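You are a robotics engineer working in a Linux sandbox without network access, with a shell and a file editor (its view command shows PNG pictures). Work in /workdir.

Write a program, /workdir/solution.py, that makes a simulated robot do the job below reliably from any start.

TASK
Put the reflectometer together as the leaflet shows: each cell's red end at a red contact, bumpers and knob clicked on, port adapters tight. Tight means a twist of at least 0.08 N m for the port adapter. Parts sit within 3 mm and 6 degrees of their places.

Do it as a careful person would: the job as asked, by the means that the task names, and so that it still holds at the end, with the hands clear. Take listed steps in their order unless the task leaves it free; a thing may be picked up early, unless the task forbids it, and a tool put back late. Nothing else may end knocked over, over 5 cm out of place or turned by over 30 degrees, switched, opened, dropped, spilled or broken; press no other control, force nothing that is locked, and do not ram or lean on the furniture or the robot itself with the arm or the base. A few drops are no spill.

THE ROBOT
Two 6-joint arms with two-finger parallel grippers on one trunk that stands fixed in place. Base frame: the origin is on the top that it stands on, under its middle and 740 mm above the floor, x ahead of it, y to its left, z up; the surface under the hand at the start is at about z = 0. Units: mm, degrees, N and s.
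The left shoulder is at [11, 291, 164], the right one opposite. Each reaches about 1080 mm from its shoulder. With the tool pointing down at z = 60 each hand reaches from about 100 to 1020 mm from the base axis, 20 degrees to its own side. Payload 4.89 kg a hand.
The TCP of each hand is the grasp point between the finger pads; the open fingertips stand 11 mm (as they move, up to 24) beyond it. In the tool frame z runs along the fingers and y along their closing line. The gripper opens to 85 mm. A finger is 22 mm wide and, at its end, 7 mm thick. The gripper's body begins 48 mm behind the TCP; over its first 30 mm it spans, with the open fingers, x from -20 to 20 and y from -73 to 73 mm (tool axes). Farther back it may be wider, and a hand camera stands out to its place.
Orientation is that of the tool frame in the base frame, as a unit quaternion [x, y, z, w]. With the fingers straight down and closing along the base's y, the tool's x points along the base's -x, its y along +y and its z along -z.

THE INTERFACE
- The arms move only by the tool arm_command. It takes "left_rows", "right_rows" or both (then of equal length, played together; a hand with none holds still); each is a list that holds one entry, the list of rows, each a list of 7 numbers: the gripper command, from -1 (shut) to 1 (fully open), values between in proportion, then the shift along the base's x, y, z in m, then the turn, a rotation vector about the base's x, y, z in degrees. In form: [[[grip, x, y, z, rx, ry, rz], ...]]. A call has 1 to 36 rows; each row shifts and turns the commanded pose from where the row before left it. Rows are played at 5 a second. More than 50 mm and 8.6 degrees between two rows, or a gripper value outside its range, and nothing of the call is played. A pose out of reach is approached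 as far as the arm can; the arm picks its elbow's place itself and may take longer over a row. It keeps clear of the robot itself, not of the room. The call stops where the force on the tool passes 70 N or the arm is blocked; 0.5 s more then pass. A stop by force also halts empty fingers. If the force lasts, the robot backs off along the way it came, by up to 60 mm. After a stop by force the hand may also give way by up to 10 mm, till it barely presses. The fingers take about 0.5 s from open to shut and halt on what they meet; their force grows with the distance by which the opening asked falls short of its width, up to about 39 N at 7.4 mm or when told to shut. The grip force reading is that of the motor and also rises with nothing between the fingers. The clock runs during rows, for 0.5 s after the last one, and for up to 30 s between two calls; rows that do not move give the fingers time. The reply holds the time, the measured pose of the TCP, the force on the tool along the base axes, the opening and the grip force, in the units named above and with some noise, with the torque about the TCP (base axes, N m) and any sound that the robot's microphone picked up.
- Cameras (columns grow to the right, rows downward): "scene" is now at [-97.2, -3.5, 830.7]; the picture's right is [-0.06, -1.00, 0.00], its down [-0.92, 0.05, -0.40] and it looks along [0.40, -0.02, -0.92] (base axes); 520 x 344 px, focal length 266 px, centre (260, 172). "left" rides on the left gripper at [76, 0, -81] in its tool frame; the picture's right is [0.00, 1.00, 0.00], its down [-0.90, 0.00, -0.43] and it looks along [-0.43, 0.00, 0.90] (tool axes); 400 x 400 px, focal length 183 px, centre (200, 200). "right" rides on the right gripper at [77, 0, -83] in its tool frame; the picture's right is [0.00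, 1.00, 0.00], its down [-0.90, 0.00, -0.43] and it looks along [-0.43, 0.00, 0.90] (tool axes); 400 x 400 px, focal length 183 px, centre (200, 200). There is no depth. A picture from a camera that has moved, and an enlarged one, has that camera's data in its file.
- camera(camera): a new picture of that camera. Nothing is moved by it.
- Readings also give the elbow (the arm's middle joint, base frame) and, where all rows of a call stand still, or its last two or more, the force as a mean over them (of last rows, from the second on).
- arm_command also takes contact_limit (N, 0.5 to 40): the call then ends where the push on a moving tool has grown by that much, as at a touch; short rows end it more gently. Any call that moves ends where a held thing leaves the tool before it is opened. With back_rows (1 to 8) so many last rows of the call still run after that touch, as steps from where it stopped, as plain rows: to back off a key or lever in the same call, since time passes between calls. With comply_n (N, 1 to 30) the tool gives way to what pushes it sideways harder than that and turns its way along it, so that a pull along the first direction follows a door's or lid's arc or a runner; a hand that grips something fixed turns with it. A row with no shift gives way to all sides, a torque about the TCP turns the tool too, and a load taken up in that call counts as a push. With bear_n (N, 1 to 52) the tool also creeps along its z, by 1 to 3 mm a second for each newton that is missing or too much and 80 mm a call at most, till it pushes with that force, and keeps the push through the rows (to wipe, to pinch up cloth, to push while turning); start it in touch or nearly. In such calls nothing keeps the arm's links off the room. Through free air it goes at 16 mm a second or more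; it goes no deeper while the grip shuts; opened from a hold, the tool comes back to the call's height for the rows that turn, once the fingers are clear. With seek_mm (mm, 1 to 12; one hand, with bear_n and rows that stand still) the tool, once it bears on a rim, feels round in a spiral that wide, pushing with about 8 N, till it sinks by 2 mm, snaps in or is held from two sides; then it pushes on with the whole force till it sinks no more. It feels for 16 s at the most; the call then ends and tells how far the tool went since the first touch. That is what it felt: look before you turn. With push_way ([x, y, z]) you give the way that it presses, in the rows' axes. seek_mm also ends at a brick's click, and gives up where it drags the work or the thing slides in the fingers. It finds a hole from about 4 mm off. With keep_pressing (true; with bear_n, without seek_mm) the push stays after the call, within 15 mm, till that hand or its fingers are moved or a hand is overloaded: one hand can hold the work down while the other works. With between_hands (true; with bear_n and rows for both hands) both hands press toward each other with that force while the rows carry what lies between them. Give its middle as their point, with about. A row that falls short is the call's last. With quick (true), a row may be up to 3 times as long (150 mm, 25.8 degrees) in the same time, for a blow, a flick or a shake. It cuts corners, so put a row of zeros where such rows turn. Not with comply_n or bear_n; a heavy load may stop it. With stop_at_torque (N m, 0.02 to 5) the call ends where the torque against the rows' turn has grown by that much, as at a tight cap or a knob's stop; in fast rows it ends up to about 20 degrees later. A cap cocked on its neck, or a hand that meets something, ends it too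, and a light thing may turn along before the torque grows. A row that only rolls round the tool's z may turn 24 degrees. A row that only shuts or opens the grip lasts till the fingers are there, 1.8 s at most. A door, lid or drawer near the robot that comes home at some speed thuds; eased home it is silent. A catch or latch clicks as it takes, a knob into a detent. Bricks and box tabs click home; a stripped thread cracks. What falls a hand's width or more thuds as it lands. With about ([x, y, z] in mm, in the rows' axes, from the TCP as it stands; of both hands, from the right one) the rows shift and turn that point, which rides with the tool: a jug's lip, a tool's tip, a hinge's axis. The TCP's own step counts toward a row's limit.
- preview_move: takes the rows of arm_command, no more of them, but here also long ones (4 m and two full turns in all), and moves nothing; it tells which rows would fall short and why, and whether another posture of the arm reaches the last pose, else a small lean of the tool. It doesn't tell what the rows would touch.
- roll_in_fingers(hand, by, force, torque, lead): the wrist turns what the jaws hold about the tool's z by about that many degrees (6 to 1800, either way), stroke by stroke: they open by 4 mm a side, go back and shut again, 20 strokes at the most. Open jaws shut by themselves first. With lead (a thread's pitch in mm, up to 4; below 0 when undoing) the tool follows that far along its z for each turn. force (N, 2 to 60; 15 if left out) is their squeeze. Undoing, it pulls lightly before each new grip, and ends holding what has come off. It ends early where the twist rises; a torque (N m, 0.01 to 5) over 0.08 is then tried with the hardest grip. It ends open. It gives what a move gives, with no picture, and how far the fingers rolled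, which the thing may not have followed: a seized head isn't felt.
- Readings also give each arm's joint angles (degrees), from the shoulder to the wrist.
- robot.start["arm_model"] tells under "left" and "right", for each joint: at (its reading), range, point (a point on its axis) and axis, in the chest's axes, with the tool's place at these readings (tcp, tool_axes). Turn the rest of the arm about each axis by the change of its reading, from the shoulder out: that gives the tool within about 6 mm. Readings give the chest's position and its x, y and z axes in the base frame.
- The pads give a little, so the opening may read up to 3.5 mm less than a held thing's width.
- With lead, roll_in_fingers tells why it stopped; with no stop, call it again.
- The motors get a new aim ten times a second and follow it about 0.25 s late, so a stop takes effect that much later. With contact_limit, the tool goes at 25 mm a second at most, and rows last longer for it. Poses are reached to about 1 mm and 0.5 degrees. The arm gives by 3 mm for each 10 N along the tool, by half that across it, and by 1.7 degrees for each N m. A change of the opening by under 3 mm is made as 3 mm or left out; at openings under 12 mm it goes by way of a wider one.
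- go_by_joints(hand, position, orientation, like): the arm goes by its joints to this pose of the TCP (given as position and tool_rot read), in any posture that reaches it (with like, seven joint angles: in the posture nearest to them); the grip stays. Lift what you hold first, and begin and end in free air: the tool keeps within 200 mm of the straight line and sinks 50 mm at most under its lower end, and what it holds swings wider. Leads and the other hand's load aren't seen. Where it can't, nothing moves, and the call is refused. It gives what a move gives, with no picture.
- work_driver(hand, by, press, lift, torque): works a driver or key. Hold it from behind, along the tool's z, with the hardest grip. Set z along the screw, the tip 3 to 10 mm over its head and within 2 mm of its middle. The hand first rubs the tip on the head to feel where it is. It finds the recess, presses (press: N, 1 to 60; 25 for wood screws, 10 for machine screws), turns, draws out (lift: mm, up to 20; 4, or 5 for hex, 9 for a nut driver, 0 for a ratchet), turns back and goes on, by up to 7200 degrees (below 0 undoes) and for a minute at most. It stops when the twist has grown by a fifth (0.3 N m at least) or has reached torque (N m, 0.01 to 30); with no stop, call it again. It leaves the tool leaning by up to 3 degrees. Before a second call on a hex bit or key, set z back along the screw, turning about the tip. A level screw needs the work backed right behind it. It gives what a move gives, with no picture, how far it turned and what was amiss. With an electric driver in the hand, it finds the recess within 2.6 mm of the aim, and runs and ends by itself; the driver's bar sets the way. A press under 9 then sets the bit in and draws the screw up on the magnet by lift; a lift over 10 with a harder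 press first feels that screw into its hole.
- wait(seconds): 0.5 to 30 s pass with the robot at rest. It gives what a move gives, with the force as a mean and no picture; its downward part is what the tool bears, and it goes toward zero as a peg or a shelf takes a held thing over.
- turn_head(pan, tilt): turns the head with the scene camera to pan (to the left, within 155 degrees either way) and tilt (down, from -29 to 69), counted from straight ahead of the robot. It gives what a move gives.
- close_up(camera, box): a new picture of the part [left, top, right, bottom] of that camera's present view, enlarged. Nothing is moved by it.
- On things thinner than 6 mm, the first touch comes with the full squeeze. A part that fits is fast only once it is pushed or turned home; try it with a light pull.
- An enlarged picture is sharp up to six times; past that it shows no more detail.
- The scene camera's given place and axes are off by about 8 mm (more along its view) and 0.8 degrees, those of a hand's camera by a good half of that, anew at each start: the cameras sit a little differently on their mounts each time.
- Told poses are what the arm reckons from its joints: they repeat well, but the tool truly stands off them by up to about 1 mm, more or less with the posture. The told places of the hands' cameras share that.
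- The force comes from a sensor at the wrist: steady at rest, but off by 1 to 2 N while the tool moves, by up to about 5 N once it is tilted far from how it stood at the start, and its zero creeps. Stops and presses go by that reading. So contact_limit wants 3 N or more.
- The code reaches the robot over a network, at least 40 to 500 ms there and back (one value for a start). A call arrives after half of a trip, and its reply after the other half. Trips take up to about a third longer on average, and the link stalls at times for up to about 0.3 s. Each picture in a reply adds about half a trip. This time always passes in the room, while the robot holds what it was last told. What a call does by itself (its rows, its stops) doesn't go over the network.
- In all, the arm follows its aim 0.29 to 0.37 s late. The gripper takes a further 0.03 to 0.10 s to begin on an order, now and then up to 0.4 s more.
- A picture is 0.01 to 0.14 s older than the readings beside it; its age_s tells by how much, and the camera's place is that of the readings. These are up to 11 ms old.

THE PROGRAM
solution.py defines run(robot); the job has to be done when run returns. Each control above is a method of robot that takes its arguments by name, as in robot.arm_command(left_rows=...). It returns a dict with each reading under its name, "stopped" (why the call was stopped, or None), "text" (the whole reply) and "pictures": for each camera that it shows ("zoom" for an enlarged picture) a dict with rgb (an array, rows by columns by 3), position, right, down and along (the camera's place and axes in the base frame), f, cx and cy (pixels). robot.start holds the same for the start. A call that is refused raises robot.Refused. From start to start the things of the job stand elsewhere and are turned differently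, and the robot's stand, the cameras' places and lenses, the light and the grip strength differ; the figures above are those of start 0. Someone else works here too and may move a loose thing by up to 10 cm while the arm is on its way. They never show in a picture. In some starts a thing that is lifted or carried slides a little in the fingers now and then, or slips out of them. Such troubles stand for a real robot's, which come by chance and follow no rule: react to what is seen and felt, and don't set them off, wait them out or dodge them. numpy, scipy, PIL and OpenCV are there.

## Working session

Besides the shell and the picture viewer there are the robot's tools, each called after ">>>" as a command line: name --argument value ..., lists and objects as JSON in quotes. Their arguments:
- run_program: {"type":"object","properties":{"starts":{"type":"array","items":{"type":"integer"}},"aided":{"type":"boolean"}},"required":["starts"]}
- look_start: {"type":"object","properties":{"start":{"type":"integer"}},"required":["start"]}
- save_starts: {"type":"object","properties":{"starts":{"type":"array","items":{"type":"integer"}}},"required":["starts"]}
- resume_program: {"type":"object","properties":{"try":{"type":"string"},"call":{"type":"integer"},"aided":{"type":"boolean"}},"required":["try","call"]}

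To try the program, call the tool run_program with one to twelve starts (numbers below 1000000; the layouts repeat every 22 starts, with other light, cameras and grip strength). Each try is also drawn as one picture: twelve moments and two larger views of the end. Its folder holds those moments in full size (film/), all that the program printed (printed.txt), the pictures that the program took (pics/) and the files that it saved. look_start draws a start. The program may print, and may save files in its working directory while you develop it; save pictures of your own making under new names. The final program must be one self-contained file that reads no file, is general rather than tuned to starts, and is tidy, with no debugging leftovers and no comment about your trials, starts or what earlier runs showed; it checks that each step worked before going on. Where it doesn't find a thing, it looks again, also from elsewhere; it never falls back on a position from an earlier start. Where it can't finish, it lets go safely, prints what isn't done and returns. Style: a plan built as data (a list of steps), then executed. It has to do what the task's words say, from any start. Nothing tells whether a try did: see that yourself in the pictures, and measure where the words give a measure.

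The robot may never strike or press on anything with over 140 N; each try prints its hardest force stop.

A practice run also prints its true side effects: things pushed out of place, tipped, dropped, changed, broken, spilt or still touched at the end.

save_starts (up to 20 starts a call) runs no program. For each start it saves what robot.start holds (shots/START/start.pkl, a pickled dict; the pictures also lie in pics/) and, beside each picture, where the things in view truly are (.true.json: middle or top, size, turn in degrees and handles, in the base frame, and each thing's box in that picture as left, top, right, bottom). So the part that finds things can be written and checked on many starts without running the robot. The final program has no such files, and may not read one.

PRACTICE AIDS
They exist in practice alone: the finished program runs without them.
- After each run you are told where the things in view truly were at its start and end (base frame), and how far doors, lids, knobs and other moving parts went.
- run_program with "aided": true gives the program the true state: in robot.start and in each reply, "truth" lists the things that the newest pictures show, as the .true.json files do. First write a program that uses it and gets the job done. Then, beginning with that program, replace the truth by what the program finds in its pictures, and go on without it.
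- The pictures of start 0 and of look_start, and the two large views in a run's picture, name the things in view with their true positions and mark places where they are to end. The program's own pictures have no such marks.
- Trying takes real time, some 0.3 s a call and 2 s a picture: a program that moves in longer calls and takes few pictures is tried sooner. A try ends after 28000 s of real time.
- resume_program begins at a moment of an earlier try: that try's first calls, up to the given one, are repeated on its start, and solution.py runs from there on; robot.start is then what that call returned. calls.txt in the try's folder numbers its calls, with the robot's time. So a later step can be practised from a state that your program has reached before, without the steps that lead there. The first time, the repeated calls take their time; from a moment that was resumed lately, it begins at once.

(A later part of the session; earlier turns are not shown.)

```bash
cd /workdir && ls && wc -l src/* && cat src/00_head* src/10_geometry* src/20_parts*
```

```text
build.py
dev
fx
lg
mont.py
pics
pix
runs
sh.py
shots
solution.py
src
st
start0
summ.py
tmp
   15 src/00_head.py
  211 src/10_geometry.py
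  131 src/20_parts.py
  233 src/30_vision.py
  140 src/40_survey.py
  255 src/50_arm.py
  282 src/55_planner.py
  177 src/58_scout.py
  269 src/60_job.py
 1713 total
"""Assembles the reflectometer as its leaflet shows."""

import contextlib
import copy
import functools
import itertools
import math
from collections import namedtuple
from dataclasses import dataclass

import cv2
import numpy as np
from numpy.linalg import norm
from scipy.spatial.transform import Rotation

# --------------------------------------------------------------------------- poses

UP = np.array([0.0, 0.0, 1.0])


def spin(vector):
    return Rotation.from_rotvec(vector, degrees=True).as_matrix()


def spin_of(matrix):
    return Rotation.from_matrix(matrix[:3, :3]).as_rotvec(degrees=True)


def frame(rotation=None, position=(0, 0, 0)):
    pose = np.eye(4)
    pose[:3, 3] = position
    if rotation is not None:
        pose[:3, :3] = rotation[:3, :3]
    return pose


def at(x=0.0, y=0.0, z=0.0, yaw=0.0):
    c, s = math.cos(math.radians(yaw)), math.sin(math.radians(yaw))
    return np.array([[c, -s, 0, x], [s, c, 0, y], [0, 0, 1, z], [0, 0, 0, 1.0]])


def inv(pose):
    return frame(pose[:3, :3].T, -pose[:3, :3].T @ pose[:3, 3])


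def carry(pose, points):
    return np.asarray(points, float) @ pose[:3, :3].T + pose[:3, 3]


def unit(vectors):
    return vectors / (norm(vectors, axis=-1, keepdims=True) + 1e-12)


def wrap(angle, period=360.0):
    return (angle + period / 2) % period - period / 2


def yaw_of(pose):
    return math.degrees(math.atan2(-pose[0, 1], pose[1, 1]))


def tilt_of(pose):
    return math.degrees(math.acos(np.clip(pose[2, 2], -1, 1)))


def shifted(pose, shift):
    return frame(pose, pose[:3, 3] + shift)


def nudged(pose, step):
    """The pose shifted by step[:3] and turned by step[3:], both in its own axes."""
    return pose @ frame(spin(step[3:]), step[:3])


# --------------------------------------------------------------------------- solids

PAINT = {
    "table": (122, 127, 136), "hole": (55, 57, 62), "black": (58, 58, 62), "finger": (25, 25, 25),
    "white": (232, 230, 230), "grey": (155, 158, 164), "knob": (200, 203, 212), "glass": (160, 163, 172),
    "tray": (220, 214, 202), "steel": (212, 212, 218), "chrome": (212, 212, 218), "brass": (242, 212, 120),
    "gilt": (235, 195, 90), "orange": (240, 112, 45), "red": (205, 48, 52), "yellow": (250, 205, 60),
    "green": (50, 160, 72), "blue": (45, 75, 200), "teal": (50, 122, 146), "board": (42, 118, 66),
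}
DULL = {**PAINT, "steel": (118, 119, 124), "glass": (42, 52, 68)}
SIDE_PAINT = {"steel": (77, 77, 81), "brass": (85, 62, 20), "knob": (135, 138, 146)}
MIRRORS = ("chrome", "gilt")


class Solid:
    """A convex piece of a part: its bounding planes, and points and tangents along its edges."""

    def __init__(self, planes, points, tangents, paint, drum=None):
        self.planes, self.points, self.tangents = np.array(planes, float), points, tangents
        self.paint, self.drum = paint, drum
        self.middle = (points.max(0) + points.min(0)) / 2
        self.radius = norm(points - self.middle, axis=1).max() * 1.1 + 0.5

    def moved(self, pose):
        normals = self.planes[:, :3] @ pose[:3, :3].T
        return Solid(np.c_[normals, self.planes[:, 3] + normals @ pose[:3, 3]], carry(pose, self.points),
                     self.tangents @ pose[:3, :3].T, self.paint, self.drum and (pose @ self.drum[0], *self.drum[1:]))

    def edges(self, eye):
        """Edge points and tangents, with the outline that a drum's side has from the eye."""
        if self.drum is None or self.drum[1] < 2.5:
            return self.points, self.tangents
        foot, height, r0, r1 = self.drum
        x, y, z = carry(inv(foot), eye)
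        count = int(min(height / 2.1 + 1, 14))
        share = np.tile((np.arange(count) + 0.5) / count, 2)
        graze = math.acos(np.clip((r0 + (r1 - r0) * z / height) / (math.hypot(x, y) + 1e-6), -1, 1))
        angle = math.atan2(y, x) + np.repeat([graze, -graze], count)
        out = np.c_[np.cos(angle), np.sin(angle), 0 * angle]
        side = out * (r1 - r0) + UP * height
        return (np.vstack([self.points, carry(foot, out * r0 + side * share[:, None])]),
                np.vstack([self.tangents, unit(side) @ foot[:3, :3].T]))

    def cloud(self):
        """Points on the edges, round a drum's side and all over the first face, which is the top."""
        normal, across = self.planes[0, :3], unit(np.cross(self.planes[0, :3], self.planes[2, :3]))
        axes = np.array([across, np.cross(normal, across)])
        spans = [np.linspace(a.min() + 0.01, a.max() - 0.01, int(min(np.ptp(a) / 3.5, 50)) + 2)
                 for a in axes @ self.points.T]
        grid = np.stack(np.meshgrid(*spans), -1).reshape(-1, 2) @ axes + normal * self.planes[0, 3]
        rings = int(self.drum[1] / 5) if self.drum else 0
        edges = np.linspace(*np.split(self.points, 2), rings + 2) if rings else [self.points]
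        return np.vstack([*edges, grid[np.all(grid @ self.planes[:, :3].T < self.planes[:, 3] + 0.01, 1)]])


def prism(corners, z0, z1, paint):
    """An upright prism over a convex, anticlockwise polygon."""
    planes, points, tangents = [[0, 0, 1, z1], [0, 0, -1, -z0]], [], []
    for a, b in zip(corners, corners[1:] + corners[:1]):
        out = unit(np.array([b[1] - a[1], a[0] - b[0]], float))
        planes.append([*out, 0, out @ a])
        lines = [((*a, z1), (*b, z1)), ((*a, z0), (*b, z0)), ((*a, z0), (*a, z1))]
        for start, end in np.array(lines[:3 if z1 - z0 > 0.5 else 1], float):
            count = int(min(norm(end - start) / 2.9 + 1, 14))
            points.append(start + np.outer((np.arange(count) + 0.7) / (count + 0.4), end - start))
            tangents.append(np.tile(unit(end - start), (count, 1)))
    return Solid(planes, np.vstack(points), np.vstack(tangents), paint)


def box(x, y, long, wide, z0, z1, paint):
    corners = [(x + i * long / 2, y + j * wide / 2) for i, j in ((1, 1), (-1, 1), (-1, -1), (1, -1))]
    return prism(corners, z0, z1, paint)


def drum(x, y, radius, z0, z1, paint, top=None):
    """An upright cylinder, or a cone's stump where the top has a radius of its own."""
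    top = radius if top is None else top
    slope = (radius - top) / (z1 - z0)
    planes = [[0, 0, 1, z1], [0, 0, -1, -z0]]
    for angle in np.linspace(0, 2 * np.pi, 24, endpoint=False):
        c, s = math.cos(angle), math.sin(angle)
        planes.append(np.array([c, s, slope, c * x + s * y + radius + slope * z0]) / math.hypot(1, slope))
    angle = np.linspace(0, 2 * np.pi, int(8.1 + 2.3 * radius), endpoint=False)
    out = np.c_[np.cos(angle), np.sin(angle), 0 * angle]
    rims = [[x, y, z1] + out * top, [x, y, z0] + out * radius][:2 if z1 - z0 > 0.5 else 1]
    tangents = np.tile(np.cross(UP, out), (len(rims), 1))
    return Solid(planes, np.vstack(rims), tangents, paint, (at(x, y, z0), z1 - z0, radius, top))


def patch(x, y, long, wide, z, paint):
    return box(x, y, long, wide, z, z + 0.05, paint)


def disc(x, y, radius, z, paint):
    return drum(x, y, radius, z, z + 0.05, paint)


def fence(x, y, long, wide, thick, z0, z1, paint):
    """Four walls round a rectangle of the given inner size."""
    return ([box(x + s * (long + thick) / 2, y, thick, wide + 2 * thick, z0, z1, paint) for s in (1, -1)]
            + [box(x, y + s * (wide + thick) / 2, long, thick, z0, z1, paint) for s in (1, -1)])


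def octagon(x, y, cut):
    half = [(x, y - cut), (x - cut, y), (cut - x, y), (-x, y - cut)]
    return half + [(-a, -b) for a, b in half]


def corners_of(x, y):
    return [(x, y), (-x, -y), (-x, y), (x, -y)]


def palettes(solids):
    """The colours that a thing may show: bare steel and glass either glare or mirror something dark."""
    return (PAINT, DULL) if solids[0].paint == "steel" else (PAINT,)


def cast(bodies, eye, rays, palette=PAINT):
    """For unit rays from the eye into (solids, pose) bodies: the depth, shaded colour
    and body of what they meet, and whether it is a metal side that mirrors its surroundings."""
    depth, owner, mirror = np.full(len(rays), 1e6), np.full(len(rays), -1), np.zeros(len(rays), bool)
    colour = np.tile(np.array(PAINT["table"], float), (len(rays), 1))
    for index, (solids, pose) in enumerate(bodies):
        origin, ways = carry(inv(pose), eye), rays @ pose[:3, :3]
        to = np.array([solid.middle for solid in solids]) - origin
        passing = (to ** 2).sum(1) - (ways @ to.T) ** 2 < np.array([solid.radius for solid in solids]) ** 2
        for which in np.flatnonzero(passing.any(0)):
            solid, near = solids[which], np.flatnonzero(passing[:, which])
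            rate = ways[near] @ solid.planes[:, :3].T + 1e-12
            reach = (solid.planes[:, 3] - solid.planes[:, :3] @ origin) / rate
            entering = np.where(rate < 0, reach, -np.inf)
            face, enter = entering.argmax(1), entering.max(1)
            hit = (enter < np.where(rate > 0, reach, np.inf).min(1)) & (enter > 0) & (enter < depth[near])
            upward = np.clip(solid.planes[face[hit], :3] @ pose[2, :3], 0, 1)
            near = near[hit]
            depth[near], owner[near] = enter[hit], index
            mirror[near] = (upward < 0.9) & (solid.paint in MIRRORS)
            top = np.array((PAINT if index else palette)[solid.paint])
            side = np.array(SIDE_PAINT.get(solid.paint, 0.36 * top))
            colour[near] = side + np.outer(upward ** 2, top - side)
    return depth, colour, owner, mirror


def gap(boxes, pose, points, radii=0.0):
    """The least distance from posed boxes (low and high corners) to points or balls."""
    if not len(points):
        return np.inf
    local = carry(inv(pose), points)[:, None]
    outside = np.maximum(boxes[:, 0] - local, local - boxes[:, 1])
    distance = norm(np.maximum(outside, 0), axis=2) + np.minimum(outside.max(2), 0)
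    return float((distance.min(1) - radii).min())

# --------------------------------------------------------------------------- the parts

# Where the fingertips go in a part's frame, the yaw of the hand there, the width held and a penalty.
Grip = namedtuple("Grip", "x y z yaw width cost", defaults=[0.0])


class Kind:
    """A kind of thing: its model with the origin under its middle, its colour and its grips.

    It looks the same after each turn by period degrees; 0 means that it is round.
    """

    def __init__(self, name, solids, tint, period, grips=(), count=1):
        self.name, self.solids, self.tint, self.period = name, solids, tint, period
        self.grips, self.count = grips, count
        self.cloud = np.vstack([solid.cloud() for solid in solids])
        self.bounds = np.array([[self.cloud.min(0), self.cloud.max(0)]])
        self.size = np.ptp(self.cloud, axis=0)
        self.radius = norm(self.cloud[:, :2], axis=1).max()
        self.large = self.radius > 80
        self.turns = np.array([name != "cell", 1, period > 0], float)

    def freedom(self, shift, turn):
        return (*shift, *(self.turns * turn))


POSTS = corners_of(98, 56)
BAYS = [(-66, 1), (-34, -1), (-2, 1)]
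KEYS = {"green": (36, -6), "yellow": (64, -6), "blue": (36, -33), "red": (64, -33)}
PORTS = [(-56, 40), (-16, 40)]
SHAFT = (50, 27)


def back_shell():
    outer, inner = octagon(98, 56, 18), octagon(95, 53, 16.8)
    solids = [prism(inner, 0, 3, "black")]
    solids += [prism([outer[i - 1], outer[i], inner[i], inner[i - 1]], 0, 27, "black") for i in range(8)]
    for x, y in POSTS:
        solids += [drum(x, y, 12, 0, 27, "orange"), drum(x, y, 3, 27, 43, "chrome"),
                   drum(x, y, 3, 43, 44, "chrome", 2.3)]
    for x, y in corners_of(72, 44):
        solids += [drum(x, y, 4, 3, 24, "black"), drum(x, y, 1.7, 24, 31, "gilt", 1.1)]
    for x, red in BAYS:
        solids += [box(x, 35.2 * red, 14, 4, 3, 20, "red"), box(x, -35.2 * red, 14, 4, 3, 20, "chrome"),
                   patch(x, 22.6 * red, 7, 1.9, 3, "white"), patch(x, 22.6 * red, 1.9, 7, 3, "white"),
                   patch(x, -19.4 * red, 6.6, 3.3, 3, "white")]
        solids += [box(x + a, b, 3, 3, 3, 13, "black") for a, b in corners_of(11.1, 24)]
    return solids + fence(34, 0, 27, 61, 2.4, 3, 8, "grey") + fence(72, 0, 23, 39, 2.4, 3, 8, "grey")


def keypad_board():
    solids = [box(0, 0, 160, 100, 0, 2, "board"), *fence(-32, -4, 88.8, 56.8, 2.4, 2, 5, "white"),
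              box(*SHAFT, 16, 16, 2, 11, "chrome"), drum(*SHAFT, 2.3, 11, 26.4, "gilt"),
              box(7, 41, 30, 14, 2, 12, "chrome")]
    solids += [disc(x, y, 2.6, 2, "hole") for x, y in corners_of(72, 44)]
    solids += [disc(*KEYS[colour], 10, 2, colour) for colour in ("green", "yellow", "red")]
    for x, y in KEYS.values():
        solids += [drum(x, y, 2.5, 2, 7, "white"), drum(x, y, 2.5, 7, 8, "white", 1.8)]
    chips = [(-44, 39, 14, 12), (-24, 39, 10, 10), (-50, -42, 14, 8), (-28, -42, 10, 8), (-8, -42, 14, 8)]
    return solids + [box(*chip, 2, 3.2, "black") for chip in chips]


def front_shell():
    solids = [prism(octagon(97.9, 55.9, 18.8), 0, 13, "teal"), patch(-32, -4, 81.7, 49.8, 13, "hole"),
              disc(*SHAFT, 4.4, 13, "hole"), box(-36, 40, 64, 20, 13, 23, "teal")]
    for x, y in POSTS:
        solids += [drum(x, y, 10.8, 0, 6, "teal"), disc(x, y, 4.35, 6, "hole")]
    solids += [disc(x, y, 8.1, 13, "hole") for x, y in KEYS.values()]
    return solids + [drum(x, y, 3.1, 23, 28.5, "chrome") for x, y in PORTS]


def cell():
    upright = [drum(0, 0, 9.2, -32.1, 19.1, "green"), drum(0, 0, 9.2, 19.1, 31.2, "red"),
               drum(0, 0, 7, -32.5, -32.1, "chrome"), drum(0, 0, 3, 31.2, 32.5, "chrome")]
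    return [solid.moved(frame(spin([0, 90, 0]), (0, 0, 9.2))) for solid in upright]


def key_cap(colour):
    solids = [drum(0, 0, 9.15, 0, 2, colour), drum(0, 0, 7.1, 2, 16, colour), drum(0, 0, 7.1, 16, 18.8, colour, 5.3)]
    return Kind(colour + " key cap", solids, colour, 0, [Grip(0, 0, 6, 0, 14)])


def cell_tray():
    pegs = [box(x + a, b, 3, 3, 6, 16, "tray") for x in (-38, 0, 38) for a, b in corners_of(11.3, 24)]
    return [box(0, 0, 126, 80, 0, 6, "tray"), *pegs]


BACK = Kind("back shell", back_shell(), "orange", 360)
CELL = Kind("cell", cell(), "green", 360,
            [*(Grip(x, 0, 4.5, 0, 18.4, abs(x) / 4) for x in (0, 7, -7)), Grip(0, 0, 3, 90, 65, 4)], 3)
LASER = Kind("laser module", [box(0, 0, 60.3, 26.3, 0, 16.4, "steel"), patch(0, 0, 52, 9, 16.4, "white")],
             "pale", 180, [Grip(0, 0, 7, 0, 26), Grip(0, 0, 7, 90, 60, 1)])
DETECTOR = Kind("detector module", [box(0, 0, 38.3, 22.3, 0, 16.4, "brass"), patch(0, 0, 30, 9, 16.4, "white")],
                "yellow pale", 180, [Grip(0, 0, 7, 0, 22), Grip(0, 0, 7, 90, 38)])
BOARD = Kind("keypad board", keypad_board(), "green", 360, [Grip(7, 41, 4, 90, 30)])
DISPLAY = Kind("display module", [box(0, 0, 88, 56, 0, 11, "steel"), patch(0, 0, 84, 52, 11, "glass")],
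               "pale", 180, [Grip(0, 0, 4.5, 0, 56)])
CAPS = {colour: key_cap(colour) for colour in KEYS}
FRONT = Kind("front shell", front_shell(), "teal", 360, [Grip(-13, 40, 14.8, 0, 20)])
BUMPER = Kind("corner bumper", [drum(0, 0, 12, 0, 12.5, "orange"), drum(0, 0, 12, 12.5, 15.6, "orange", 9.5)],
              "orange", 0, [Grip(0, 0, 3, 0, 24)], 4)
ADAPTER = Kind("port adapter", [drum(0, 0, 9.5, 0, 12.2, "steel"), drum(0, 0, 5, 12.2, 18.3, "chrome"),
                                drum(0, 0, 5, 18.3, 19.3, "chrome", 4.4), disc(0, 0, 1.4, 19.3, "finger")],
               "pale", 0, [Grip(0, 0, 3, 0, 19.5)], 2)
KNOB = Kind("jog knob", [drum(0, 0, 11.8, 0, 12.5, "knob"), drum(0, 0, 11.8, 12.5, 14.5, "knob", 10.3)],
            "pale", 0, [Grip(0, 0, 3, 0, 23.6)])
TRAY = Kind("cell tray", cell_tray(), "bright warm", 180)
STAND = Kind("board rest", [box(0, 0, 112, 72, 0, 4, "tray"), box(50, 0, 8, 72, 4, 16, "tray"),
                            box(-50, 0, 8, 72, 4, 16, "tray")], "bright warm", 180)
LEAFLET_SLOPE, LEAFLET_FACE = frame(spin([0, -55, 0])), np.array([[(0, -210, 0), (322, 210, 3)]])
LEAFLET = Kind("leaflet", [box(161, 0, 322, 420, 0, 3, "tray").moved(LEAFLET_SLOPE)], "warm", 360)
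LOOSE = [FRONT, BOARD, CELL, TRAY, STAND, DISPLAY, LASER, DETECTOR, *CAPS.values(), BUMPER, ADAPTER, KNOB]

# --------------------------------------------------------------------------- the plan

# A part, the part that takes it, its seat on that, the depth of the fit (mm), how it is made fast
# and how far (mm) it stands proud of its seat until then.
Step = namedtuple("Step", "kind base seat depth finish rest", defaults=[None, 0.0])

PLAN = [
    *(Step(CELL, BACK, at(x, 0, 3, 90 * red), 17) for x, red in BAYS),
    Step(LASER, BACK, at(34, 0, 3, 90), 5),
    Step(DETECTOR, BACK, at(72, 0, 3, 90), 5),
    Step(BOARD, BACK, at(0, 0, 24), 7),
    *(Step(CAPS[colour], BOARD, at(*KEYS[colour], 2), 6) for colour in ("red", "blue", "yellow", "green")),
    Step(DISPLAY, BOARD, at(-32, -4, 2), 3),
    Step(FRONT, BACK, at(0, 0, 27), 17),
    *(Step(BUMPER, BACK, at(x, y, 33), 11, "click", 1.7) for x, y in POSTS),
    *(Step(ADAPTER, FRONT, at(x, y, 23.2), 5.5, "screw", 3.3) for x, y in PORTS),
    Step(KNOB, BOARD, at(*SHAFT, 18), 8.5, "click", 1.7),
]
```

```bash
cd /workdir && cat src/30_vision* src/40_survey*
```

```text
# --------------------------------------------------------------------------- fitting models to pictures

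def features(rgb):
    """Brightness and two colour opponents, scaled so that shading counts for less than hue."""
    r, g, b = np.moveaxis(np.asarray(rgb, np.float32), -1, 0)
    level = np.maximum(np.maximum(r, g), b) + 25
    return np.stack([0.5 * np.log(level), (r - g) / level, ((r + g) / 2 - b) / level], -1)


class View:
    """A picture with its camera's pose, corrected by the error of the camera's mount."""

    def __init__(self, picture, mount, gain=1.0):
        left, _, right = np.linalg.svd(np.column_stack([picture[k] for k in ("right", "down", "along")]))
        self.told = frame(left @ right, picture["position"])
        self.focal, self.centre = picture["f"], np.array([picture["cx"], picture["cy"]]) - 0.5
        self.robot = []
        rgb = np.asarray(picture["rgb"], np.float32)
        glare = np.clip((rgb.min(2, keepdims=True) - 215) / 30, 0, 1)
        self.set_colours(rgb * np.float32(gain + glare * (np.max(gain) - gain)))
        self.set_mount(mount)

    def set_colours(self, rgb):
        self.rgb, self.size = rgb, np.array(rgb.shape[1::-1])
        self.traits = features(cv2.GaussianBlur(rgb, (0, 0), 0.8))

    def set_mount(self, mount):
        self.pose = self.told @ mount
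        self.eye = self.pose[:3, 3]

    def shrunk(self, factor):
        if factor < 1.2:
            return self
        small = copy.copy(self)
        small.set_colours(cv2.resize(self.rgb, None, fx=1 / factor, fy=1 / factor, interpolation=cv2.INTER_AREA))
        small.focal, small.centre = self.focal / factor, (self.centre + 0.5) / factor - 0.5
        return small

    def unshaded(self):
        flat = copy.copy(self)
        flat.set_colours(self.rgb * 130 / (self.rgb.max(2, keepdims=True) + 5))
        return flat

    def unbounded(self):
        """The same camera with no edge to its picture and no robot in it, to count what could show."""
        wide = copy.copy(self)
        wide.centre, wide.size, wide.robot = self.centre + 1e4, self.size + 2e4, []
        return wide

    def project(self, points):
        local = (np.asarray(points, float) - self.eye) @ self.pose[:3, :3]
        return local[..., :2] / np.maximum(local[..., 2:], 1.0) * self.focal + self.centre

    def scale(self, points):
        """Pixels for each mm at these points."""
        return self.focal / np.maximum((np.asarray(points, float) - self.eye) @ self.pose[:3, 2], 1.0)

    def rays(self, pixels):
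        flat = (np.asarray(pixels, float) - self.centre) / self.focal
        return unit(np.concatenate([flat, np.ones_like(flat[..., :1])], -1)) @ self.pose[:3, :3].T

    def on_plane(self, pixels, z):
        rays = self.rays(pixels)
        return self.eye + rays * ((z - self.eye[2]) / np.minimum(rays[..., 2:], -1e-3))

    def inside(self, pixels, margin=0):
        return np.all((pixels >= margin) & (pixels <= self.size - 1 - margin), -1)


def sample(image, pixels):
    return cv2.remap(image, np.asarray(pixels, np.float32), None, cv2.INTER_LINEAR,
                     borderMode=cv2.BORDER_REPLICATE)


class Outline:
    """The edges of a posed model that a view should show, each with the contrast to be expected."""

    def __init__(self, view, solids, pose, others, palette=PAINT, most=1500):
        eye = carry(inv(pose), view.eye)
        points, tangents = (np.vstack(each) for each in zip(*(solid.edges(eye) for solid in solids)))
        world = carry(pose, points)
        pixels, scale = view.project(world), view.scale(world)
        along = view.project(world + tangents @ pose[:3, :3].T) - pixels
        normals = unit(along[:, ::-1] * [1, -1])
        index = np.flatnonzero(view.inside(pixels, 4) & (norm(along, axis=1) > 0.25 * scale))
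        aside = normals[index] * np.maximum(0.4 * scale[index], 0.8)[:, None]
        rays = view.rays(np.vstack([pixels[index] + aside, pixels[index] - aside]))
        depth, colour, owner, mirror = cast([(solids, pose), *others, *view.robot], view.eye, rays, palette)
        behind = depth.reshape(2, -1) - norm(world[index] - view.eye, axis=1)
        slack = 1.5 + 2.0 / scale[index]
        own = (owner.reshape(2, -1) == 0) & (abs(behind) < 2 * slack)
        free = own | (behind > -slack)
        sides = features(colour).reshape(2, -1, 3)
        contrast = sides[0] - sides[1]
        crease = own.all(0) & (norm(contrast[:, 1:], axis=1) < 0.2)
        rim = crease & (sides[..., 0].max(0) > 2.65)
        keep = own.any(0) & free.all(0) & (norm(contrast, axis=1) > 0.07)
        keep &= rim | ~mirror.reshape(2, -1).any(0)
        keep &= np.cumsum(keep) % (keep.sum() // most + 1) == 0
        self.view, self.index = view, index[keep]
        self.points, self.normals, self.scale = points[self.index], normals[self.index], scale[self.index]
        self.strength = np.minimum(norm(contrast, axis=1), np.where(crease, 0.15, 0.45))[keep]
        self.way = unit(contrast[keep]).astype(np.float32)

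    def response(self, pixels, normals):
        """How much of the expected contrast shows at pixels (edges by trials by 2)."""
        traits = self.view.traits
        change = sample(traits, pixels + 1.5 * normals) - sample(traits, pixels - 1.5 * normals)
        wanted = np.einsum("etc,ec->et", change, self.way)
        stray = np.sqrt(np.maximum(np.einsum("etc,etc->et", change, change) - wanted ** 2, 0))
        return (wanted - 0.4 * stray) / self.strength[:, None]

    def match(self, pose, reach):
        """The pixel at which each edge is found within reach (mm), and whether it is."""
        pixels = self.view.project(carry(pose, self.points))
        span = np.maximum(reach * self.scale, 1.5)
        steps = np.arange(-math.ceil(2 * span.max()) - 3, math.ceil(2 * span.max()) + 4) / 2
        normals = self.normals[:, None]
        line = pixels[:, None] + steps[:, None] * normals
        response = self.response(line, normals)
        peak = (response >= np.roll(response, 1, 1)) & (response >= np.roll(response, -1, 1))
        away = abs(steps) / span[:, None]
        merit = np.where(peak & (away <= 1), np.minimum(response, 0.8) * (1 - 0.4 * away), 0)
        best, rows = merit.argmax(1), np.arange(len(pixels))
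        found = (merit[rows, best] > 0) & (response[rows, best] > np.maximum(0.2, 0.025 / self.strength))
        slope = norm(sample(self.view.rgb, line + normals) - sample(self.view.rgb, line - normals), axis=-1)
        slope = slope * (abs(steps - steps[best][:, None]) <= 1.5)
        weight = np.maximum(slope - 0.6 * slope.max(1, keepdims=True), 0) + 1e-9
        return pixels + self.normals * (weight @ steps / weight.sum(1))[:, None], found

    def share_found(self, pose, reach):
        return self.strength @ self.match(pose, reach)[1] / self.strength.sum() if len(self.points) else 0.0


def likeliest_outline(view, solids, pose, others, reach):
    outlines = [Outline(view, solids, pose, others, palette) for palette in palettes(solids)]
    return max(outlines, key=lambda each: each.share_found(pose, reach)) if outlines[1:] else outlines[0]


def sweep(view, solids, pose, others, reach, swing=0.0, rise=0.0):
    """The pose within reach (mm), swing (degrees of yaw) and rise (mm) where most edges show, and their share."""
    scale = float(view.scale(pose[:3, 3]))
    step = max(1.6 / scale, reach / 12)
    small, size = view.shrunk(step * scale / 1.6), max(norm(solid.points, axis=1).max() for solid in solids)
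    toward = (view.eye - pose[:3, 3]) / max(view.eye[2] - pose[2, 3], 50)

    def steps(limit, stride):
        return np.arange(-int(limit / stride), int(limit / stride) + 1) * stride

    shifts = np.array([(x, y, 0) for x in steps(reach, step) for y in steps(reach, step)
                       if math.hypot(x, y) <= reach + step / 2])
    outlines = [Outline(small, solids, pose, others, palette, 240) for palette in palettes(solids)]
    best, most = pose, 0.0
    for outline, lift, yaw in itertools.product([each for each in outlines if len(each.points) >= 8],
                                                steps(rise, 1.3 * step / size * (view.eye[2] - pose[2, 3])),
                                                steps(swing, math.degrees(1.3 * step / size))):
        trial = frame(at(yaw=yaw) @ pose, pose[:3, 3] + lift * toward)
        response = outline.response(small.project(carry(trial, outline.points)[:, None] + shifts),
                                    outline.normals[:, None])
        merit = outline.strength @ np.clip(response, -0.15, 0.7) / outline.strength.sum() / 0.7
        if merit.max() > most:
            best, most = shifted(trial, shifts[merit.argmax()]), merit.max()
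    return best, most


def edge_equations(outline, pose, targets):
    """Distances (mm) from model edges to found ones, and their slopes by part pose and by mount."""
    view = outline.view
    world = carry(pose, outline.points)
    local = carry(inv(view.pose), world)
    misses = np.sum((targets - view.project(world)) * outline.normals, 1) / outline.scale
    slope = np.c_[outline.normals, -np.sum(outline.normals * local[:, :2], 1) / local[:, 2]]
    own = slope @ view.pose[:3, :3].T @ pose[:3, :3]
    return misses, np.c_[own, np.radians(np.cross(outline.points, own)),
                         -slope, -np.radians(np.cross(local, slope))]


Fit = namedtuple("Fit", "pose support edges mount")
FLAT = (20, 20, 0, 0, 0, 20)


def fit(views, solids, pose, others=(), freedom=FLAT, reach=2.0, mount_freedom=(0,) * 6):
    """Fits a model to its edges in the views.

    The freedoms say how far (mm, degrees) the part's pose and the camera's mount may be off.
    The support is the share of the expected edges that show where the fitted model has them.
    """
    spread = np.array([*freedom, *mount_freedom], float)
    mount, moved = inv(views[0].told) @ views[0].pose, np.zeros(12)
    support, edges = 0.0, 0
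    for searches in ((reach, 0.6 * reach), (0.4 * reach, 0.6)):
        outlines = [likeliest_outline(view, solids, pose, others, searches[0]) for view in views]
        outlines = [o for o in outlines if len(o.points)]
        edges = sum(len(o.points) for o in outlines)
        if edges < 8:
            return Fit(pose, 0.0, edges, mount)
        strength = np.concatenate([o.strength for o in outlines])
        grain = np.concatenate([np.maximum(0.7 / o.scale, 0.25) for o in outlines])
        for search in searches:
            targets, found = zip(*(o.match(pose, search) for o in outlines))
            found = np.concatenate(found)
            for _ in range(4):
                parts = [edge_equations(o, pose, t) for o, t in zip(outlines, targets)]
                misses, slopes = (np.concatenate(each) for each in zip(*parts))
                limit = np.maximum(grain, 0.4 * search)
                weight = found * strength / (1 + (misses / limit) ** 2) ** 2 / grain ** 2
                slopes = slopes * spread
                step = np.linalg.solve(slopes.T @ (slopes * weight[:, None]) + np.eye(12),
                                       slopes.T @ (weight * misses) - moved)
                moved += step
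                step *= spread
                pose = nudged(pose, step[:6])
                if any(mount_freedom):
                    mount = mount @ frame(spin(step[9:]), step[6:9])
                    for view in views:
                        view.set_mount(mount)
        support = float(strength @ (found & (abs(misses) < 1.6 * grain)) / strength.sum())
    return Fit(pose, support, edges, mount)


def likeness(view, solids, pose, others):
    """The share of a posed model's visible surface that has the hue which the model gives it."""
    pixels = view.project(carry(pose, np.vstack([solid.points for solid in solids])))
    grid = np.stack(np.meshgrid(*np.linspace(pixels.min(0), pixels.max(0), 22).T), -1).reshape(-1, 2)
    grid = grid[view.inside(grid)]
    shares = [0.0]
    for palette in palettes(solids):
        _, colour, owner, mirror = cast([(solids, pose), *others, *view.robot], view.eye, view.rays(grid), palette)
        own = (owner == 0) & ~mirror
        if own.sum() >= 20:
            seen, due = sample(view.traits, grid[None, own])[0, :, 1:], features(colour[own])[:, 1:]
            shares.append(np.mean(norm(seen - due, axis=1) < 0.16 + np.minimum(0.7 * norm(due, axis=1), 0.3)))
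    return float(max(shares))
# --------------------------------------------------------------------------- finding things

WORK_AREA = np.array([[-70, -680], [730, 680]])
HUES = {"red": (-18, 9, 0.5), "orange": (9, 31, 0.5), "yellow": (31, 68, 0.28), "green": (90, 165, 0.25),
        "teal": (172, 208, 0.38), "blue": (212, 250, 0.5)}


@dataclass(eq=False)
class Thing:
    kind: Kind
    pose: np.ndarray
    seen_close: bool = False
    tries: int = 0

    @property
    def body(self):
        return self.kind.solids, self.pose

    @property
    def cloud(self):
        return carry(self.pose, self.kind.cloud)


def white_balance(view):
    """The gains that give the bench its nominal colour in a view that shows much of it."""
    grid = np.stack(np.meshgrid(*np.linspace([0, 0], view.size - 1, 70).T), -1).reshape(-1, 2)
    ground = view.on_plane(grid, 0)
    colours = sample(view.rgb, grid[None, (abs(ground[:, 0] - 280) < 220) & (abs(ground[:, 1]) < 450)])[0] + 1
    colours = colours[np.ptp(colours, axis=1) < 0.35 * colours.max(1)]
    low, high = np.percentile(colours[:, 1], [55, 80])
    return np.array(PAINT["table"]) / np.median(colours[(colours[:, 1] >= low) & (colours[:, 1] <= high)], axis=0)


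class Chart:
    """A view redrawn as from straight above, a pixel to the mm, and the coloured patches in it."""

    def __init__(self, view, area, z=12.0):
        self.view, self.corner, self.z, self.known = view, np.array(area[0], int), z, {}
        x, y = np.meshgrid(*(np.arange(int(a), int(b)) for a, b in zip(*area)))
        pixels = view.project(np.stack([x, y, np.full(x.shape, z)], -1))
        self.valid = view.inside(pixels)
        self.rgb = cv2.GaussianBlur(sample(view.rgb, pixels), (0, 0), 0.7)
        self.hue, self.saturation, self.value = cv2.split(cv2.cvtColor(self.rgb, cv2.COLOR_RGB2HSV))

    def masks(self, tint):
        if tint in HUES:
            low, high, least = HUES[tint]
            return [((self.hue - low) % 360 < high - low) & (self.saturation > least) & (self.value > 45)]
        grey = self.saturation < 0.3
        if tint == "warm":
            return [grey & (cv2.blur(self.rgb[..., 0] - self.rgb[..., 2], (5, 5)) > -0.025 * self.value)]
        if tint == "bright":
            return [grey & (self.value > level) for level in (165, 195)]
        ground = cv2.medianBlur(np.clip(self.value / 1.5, 0, 255).astype(np.uint8), 61) * 1.5 + 1
        ratio = self.value / ground
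        return [grey & (ratio > 1.3), (ratio > 1.15) | (ratio < 0.7), grey & ((ratio > 1.08) | (ratio < 0.8))]

    def patches(self, tint):
        """The middle, yaw, length and width of each patch of a tint, with and without its thin parts."""
        if tint not in self.known:
            self.known[tint] = []
            for mask, trim in itertools.product(self.masks(tint), (1, 5)):
                mask = cv2.morphologyEx((mask & self.valid).astype(np.uint8), cv2.MORPH_CLOSE, np.ones((3, 3)))
                mask = cv2.morphologyEx(mask, cv2.MORPH_OPEN, np.ones((trim, trim)))
                for contour in cv2.findContours(mask, cv2.RETR_LIST, cv2.CHAIN_APPROX_SIMPLE)[0]:
                    middle, sides, yaw = cv2.minAreaRect(contour)
                    if min(sides) >= 5 and cv2.contourArea(contour, True) <= 0:
                        self.known[tint].append((np.array([*(self.corner + middle), self.z]),
                                                 yaw + 90 * (sides[1] > sides[0]), max(sides), min(sides)))
        return self.known[tint]

    def guesses(self, kind):
        """Rough poses of what might be things of a kind, each with how far off (mm, degrees) it may be."""
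        guesses = []
        for middle, yaw, long, wide in itertools.chain(*map(self.patches, kind.tint.split())):
            if (0.6 * kind.size[0] < long < 1.15 * kind.size[0] + 22 and 0.4 * kind.size[1] < wide < kind.size[1] + 26
                    and all(norm(middle[:2] - pose[:2, 3]) > 5 for pose, _, _ in guesses)):
                swing = kind.period and (90 if long < 1.35 * wide else min(600 / kind.radius, 25))
                guesses += [(at(*middle[:2], 0, yaw + turn), 10 + kind.radius / 8, swing)
                            for turn in (0, 180)[:1 + (kind.period == 360)]]
        return guesses


def confirm(view, kind, pose, others, loose_height=False):
    """Fits a resting thing to a view from a pose close by; gives its pose and how well it is borne out."""
    tilt = 6 if kind is BOARD else 3 * (kind is CELL and loose_height)
    freedom = kind.freedom((20, 20, 10 * loose_height), (tilt, tilt, 20))
    if kind.large:
        pose = fit([view.shrunk(2)], kind.solids, pose, others, freedom, 6).pose
    result = fit([view], kind.solids, pose, others, freedom)
    seen = min(1.0, 2.5 * result.edges / max(len(Outline(view.unbounded(), kind.solids, result.pose, ()).points), 1))
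    return result.pose, seen * result.support * min(1.0, likeness(view, kind.solids, result.pose, others) / 0.7)


def find_leaflet(chart):
    """The leaflet on its easel, told from the bench by its warmer hue."""
    view, best = chart.view.shrunk(4).unshaded(), (None, 0.3)
    for middle, _, long, wide in chart.patches("warm"):
        if long > 330 and wide > 60:
            pose, _ = sweep(view, LEAFLET.solids, at(middle[0] - wide / 2, middle[1]), (), 100, 12)
            best = max(best, sweep(view, LEAFLET.solids, pose, (), 15, 3), key=lambda each: each[1])
    return best[0]


def find_shell(chart, kind):
    """The back shell with what has been fitted to it, from two of its posts that lie diagonally apart."""
    posts = []
    for middle, _, long, _ in chart.patches("orange"):
        if 12 < long < 60 and all(norm(middle - other) > 8 for other in posts):
            posts.append(middle)
    view, slant, found = chart.view, math.degrees(math.atan2(*POSTS[0][::-1])), []
    for a, b in itertools.combinations((view.on_plane(view.project(post), 22) for post in posts), 2):
        if abs(norm(b - a) / norm(POSTS[0]) - 2) < 0.15:
            for turn in (slant, -slant, 180 + slant, 180 - slant):
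                pose = at(*(a + b)[:2] / 2, 0, math.degrees(math.atan2(*(b - a)[1::-1])) + turn)
                found.append(sweep(view.shrunk(2), kind.solids, pose, (), 12, 3))
    found = [confirm(view, kind, sweep(view, kind.solids, pose, (), 6, 2, 25)[0], (), True)
             for pose, _ in sorted(found, key=lambda each: -each[1])[:4]]
    return max([(None, 0.5), *found], key=lambda each: each[1])[0]


def find_loose(chart, kind, things):
    """The things of a kind that a chart shows besides the known things, the likeliest first."""
    view, others, trials = chart.view, [thing.body for thing in things], []
    for pose, reach, swing in chart.guesses(kind):
        ray = unit(pose[:3, 3] + UP * chart.z - view.eye)
        owner = cast(others + view.robot, view.eye, ray[None])[2][0]
        under = things[owner].kind if 0 <= owner < len(things) else None
        if owner < 0 or under in (TRAY, STAND) and kind.tint in HUES or kind.radius > 60 and under in LOOSE:
            floor = 14 if kind is BOARD else 5 * (under in (TRAY, STAND))
            trials.append(sweep(view, kind.solids, shifted(pose, ray * floor / ray[2]), others, reach, swing))
    trials = [confirm(view, kind, pose, others, kind.large)
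              for pose, share in sorted(trials, key=lambda each: -each[1])[:2 * kind.count + 4] if share > 0.15]
    found = []
    for pose, merit in sorted(trials, key=lambda each: -each[1]):
        note("  candidate", kind.name, pose[:3, 3], yaw_of(pose), merit)  #DEV
        if merit > 0.5 and all(norm((thing.pose - pose)[:2, 3]) > 0.8 * kind.size[1] for thing in found):
            found.append(Thing(kind, pose))
    return found
```

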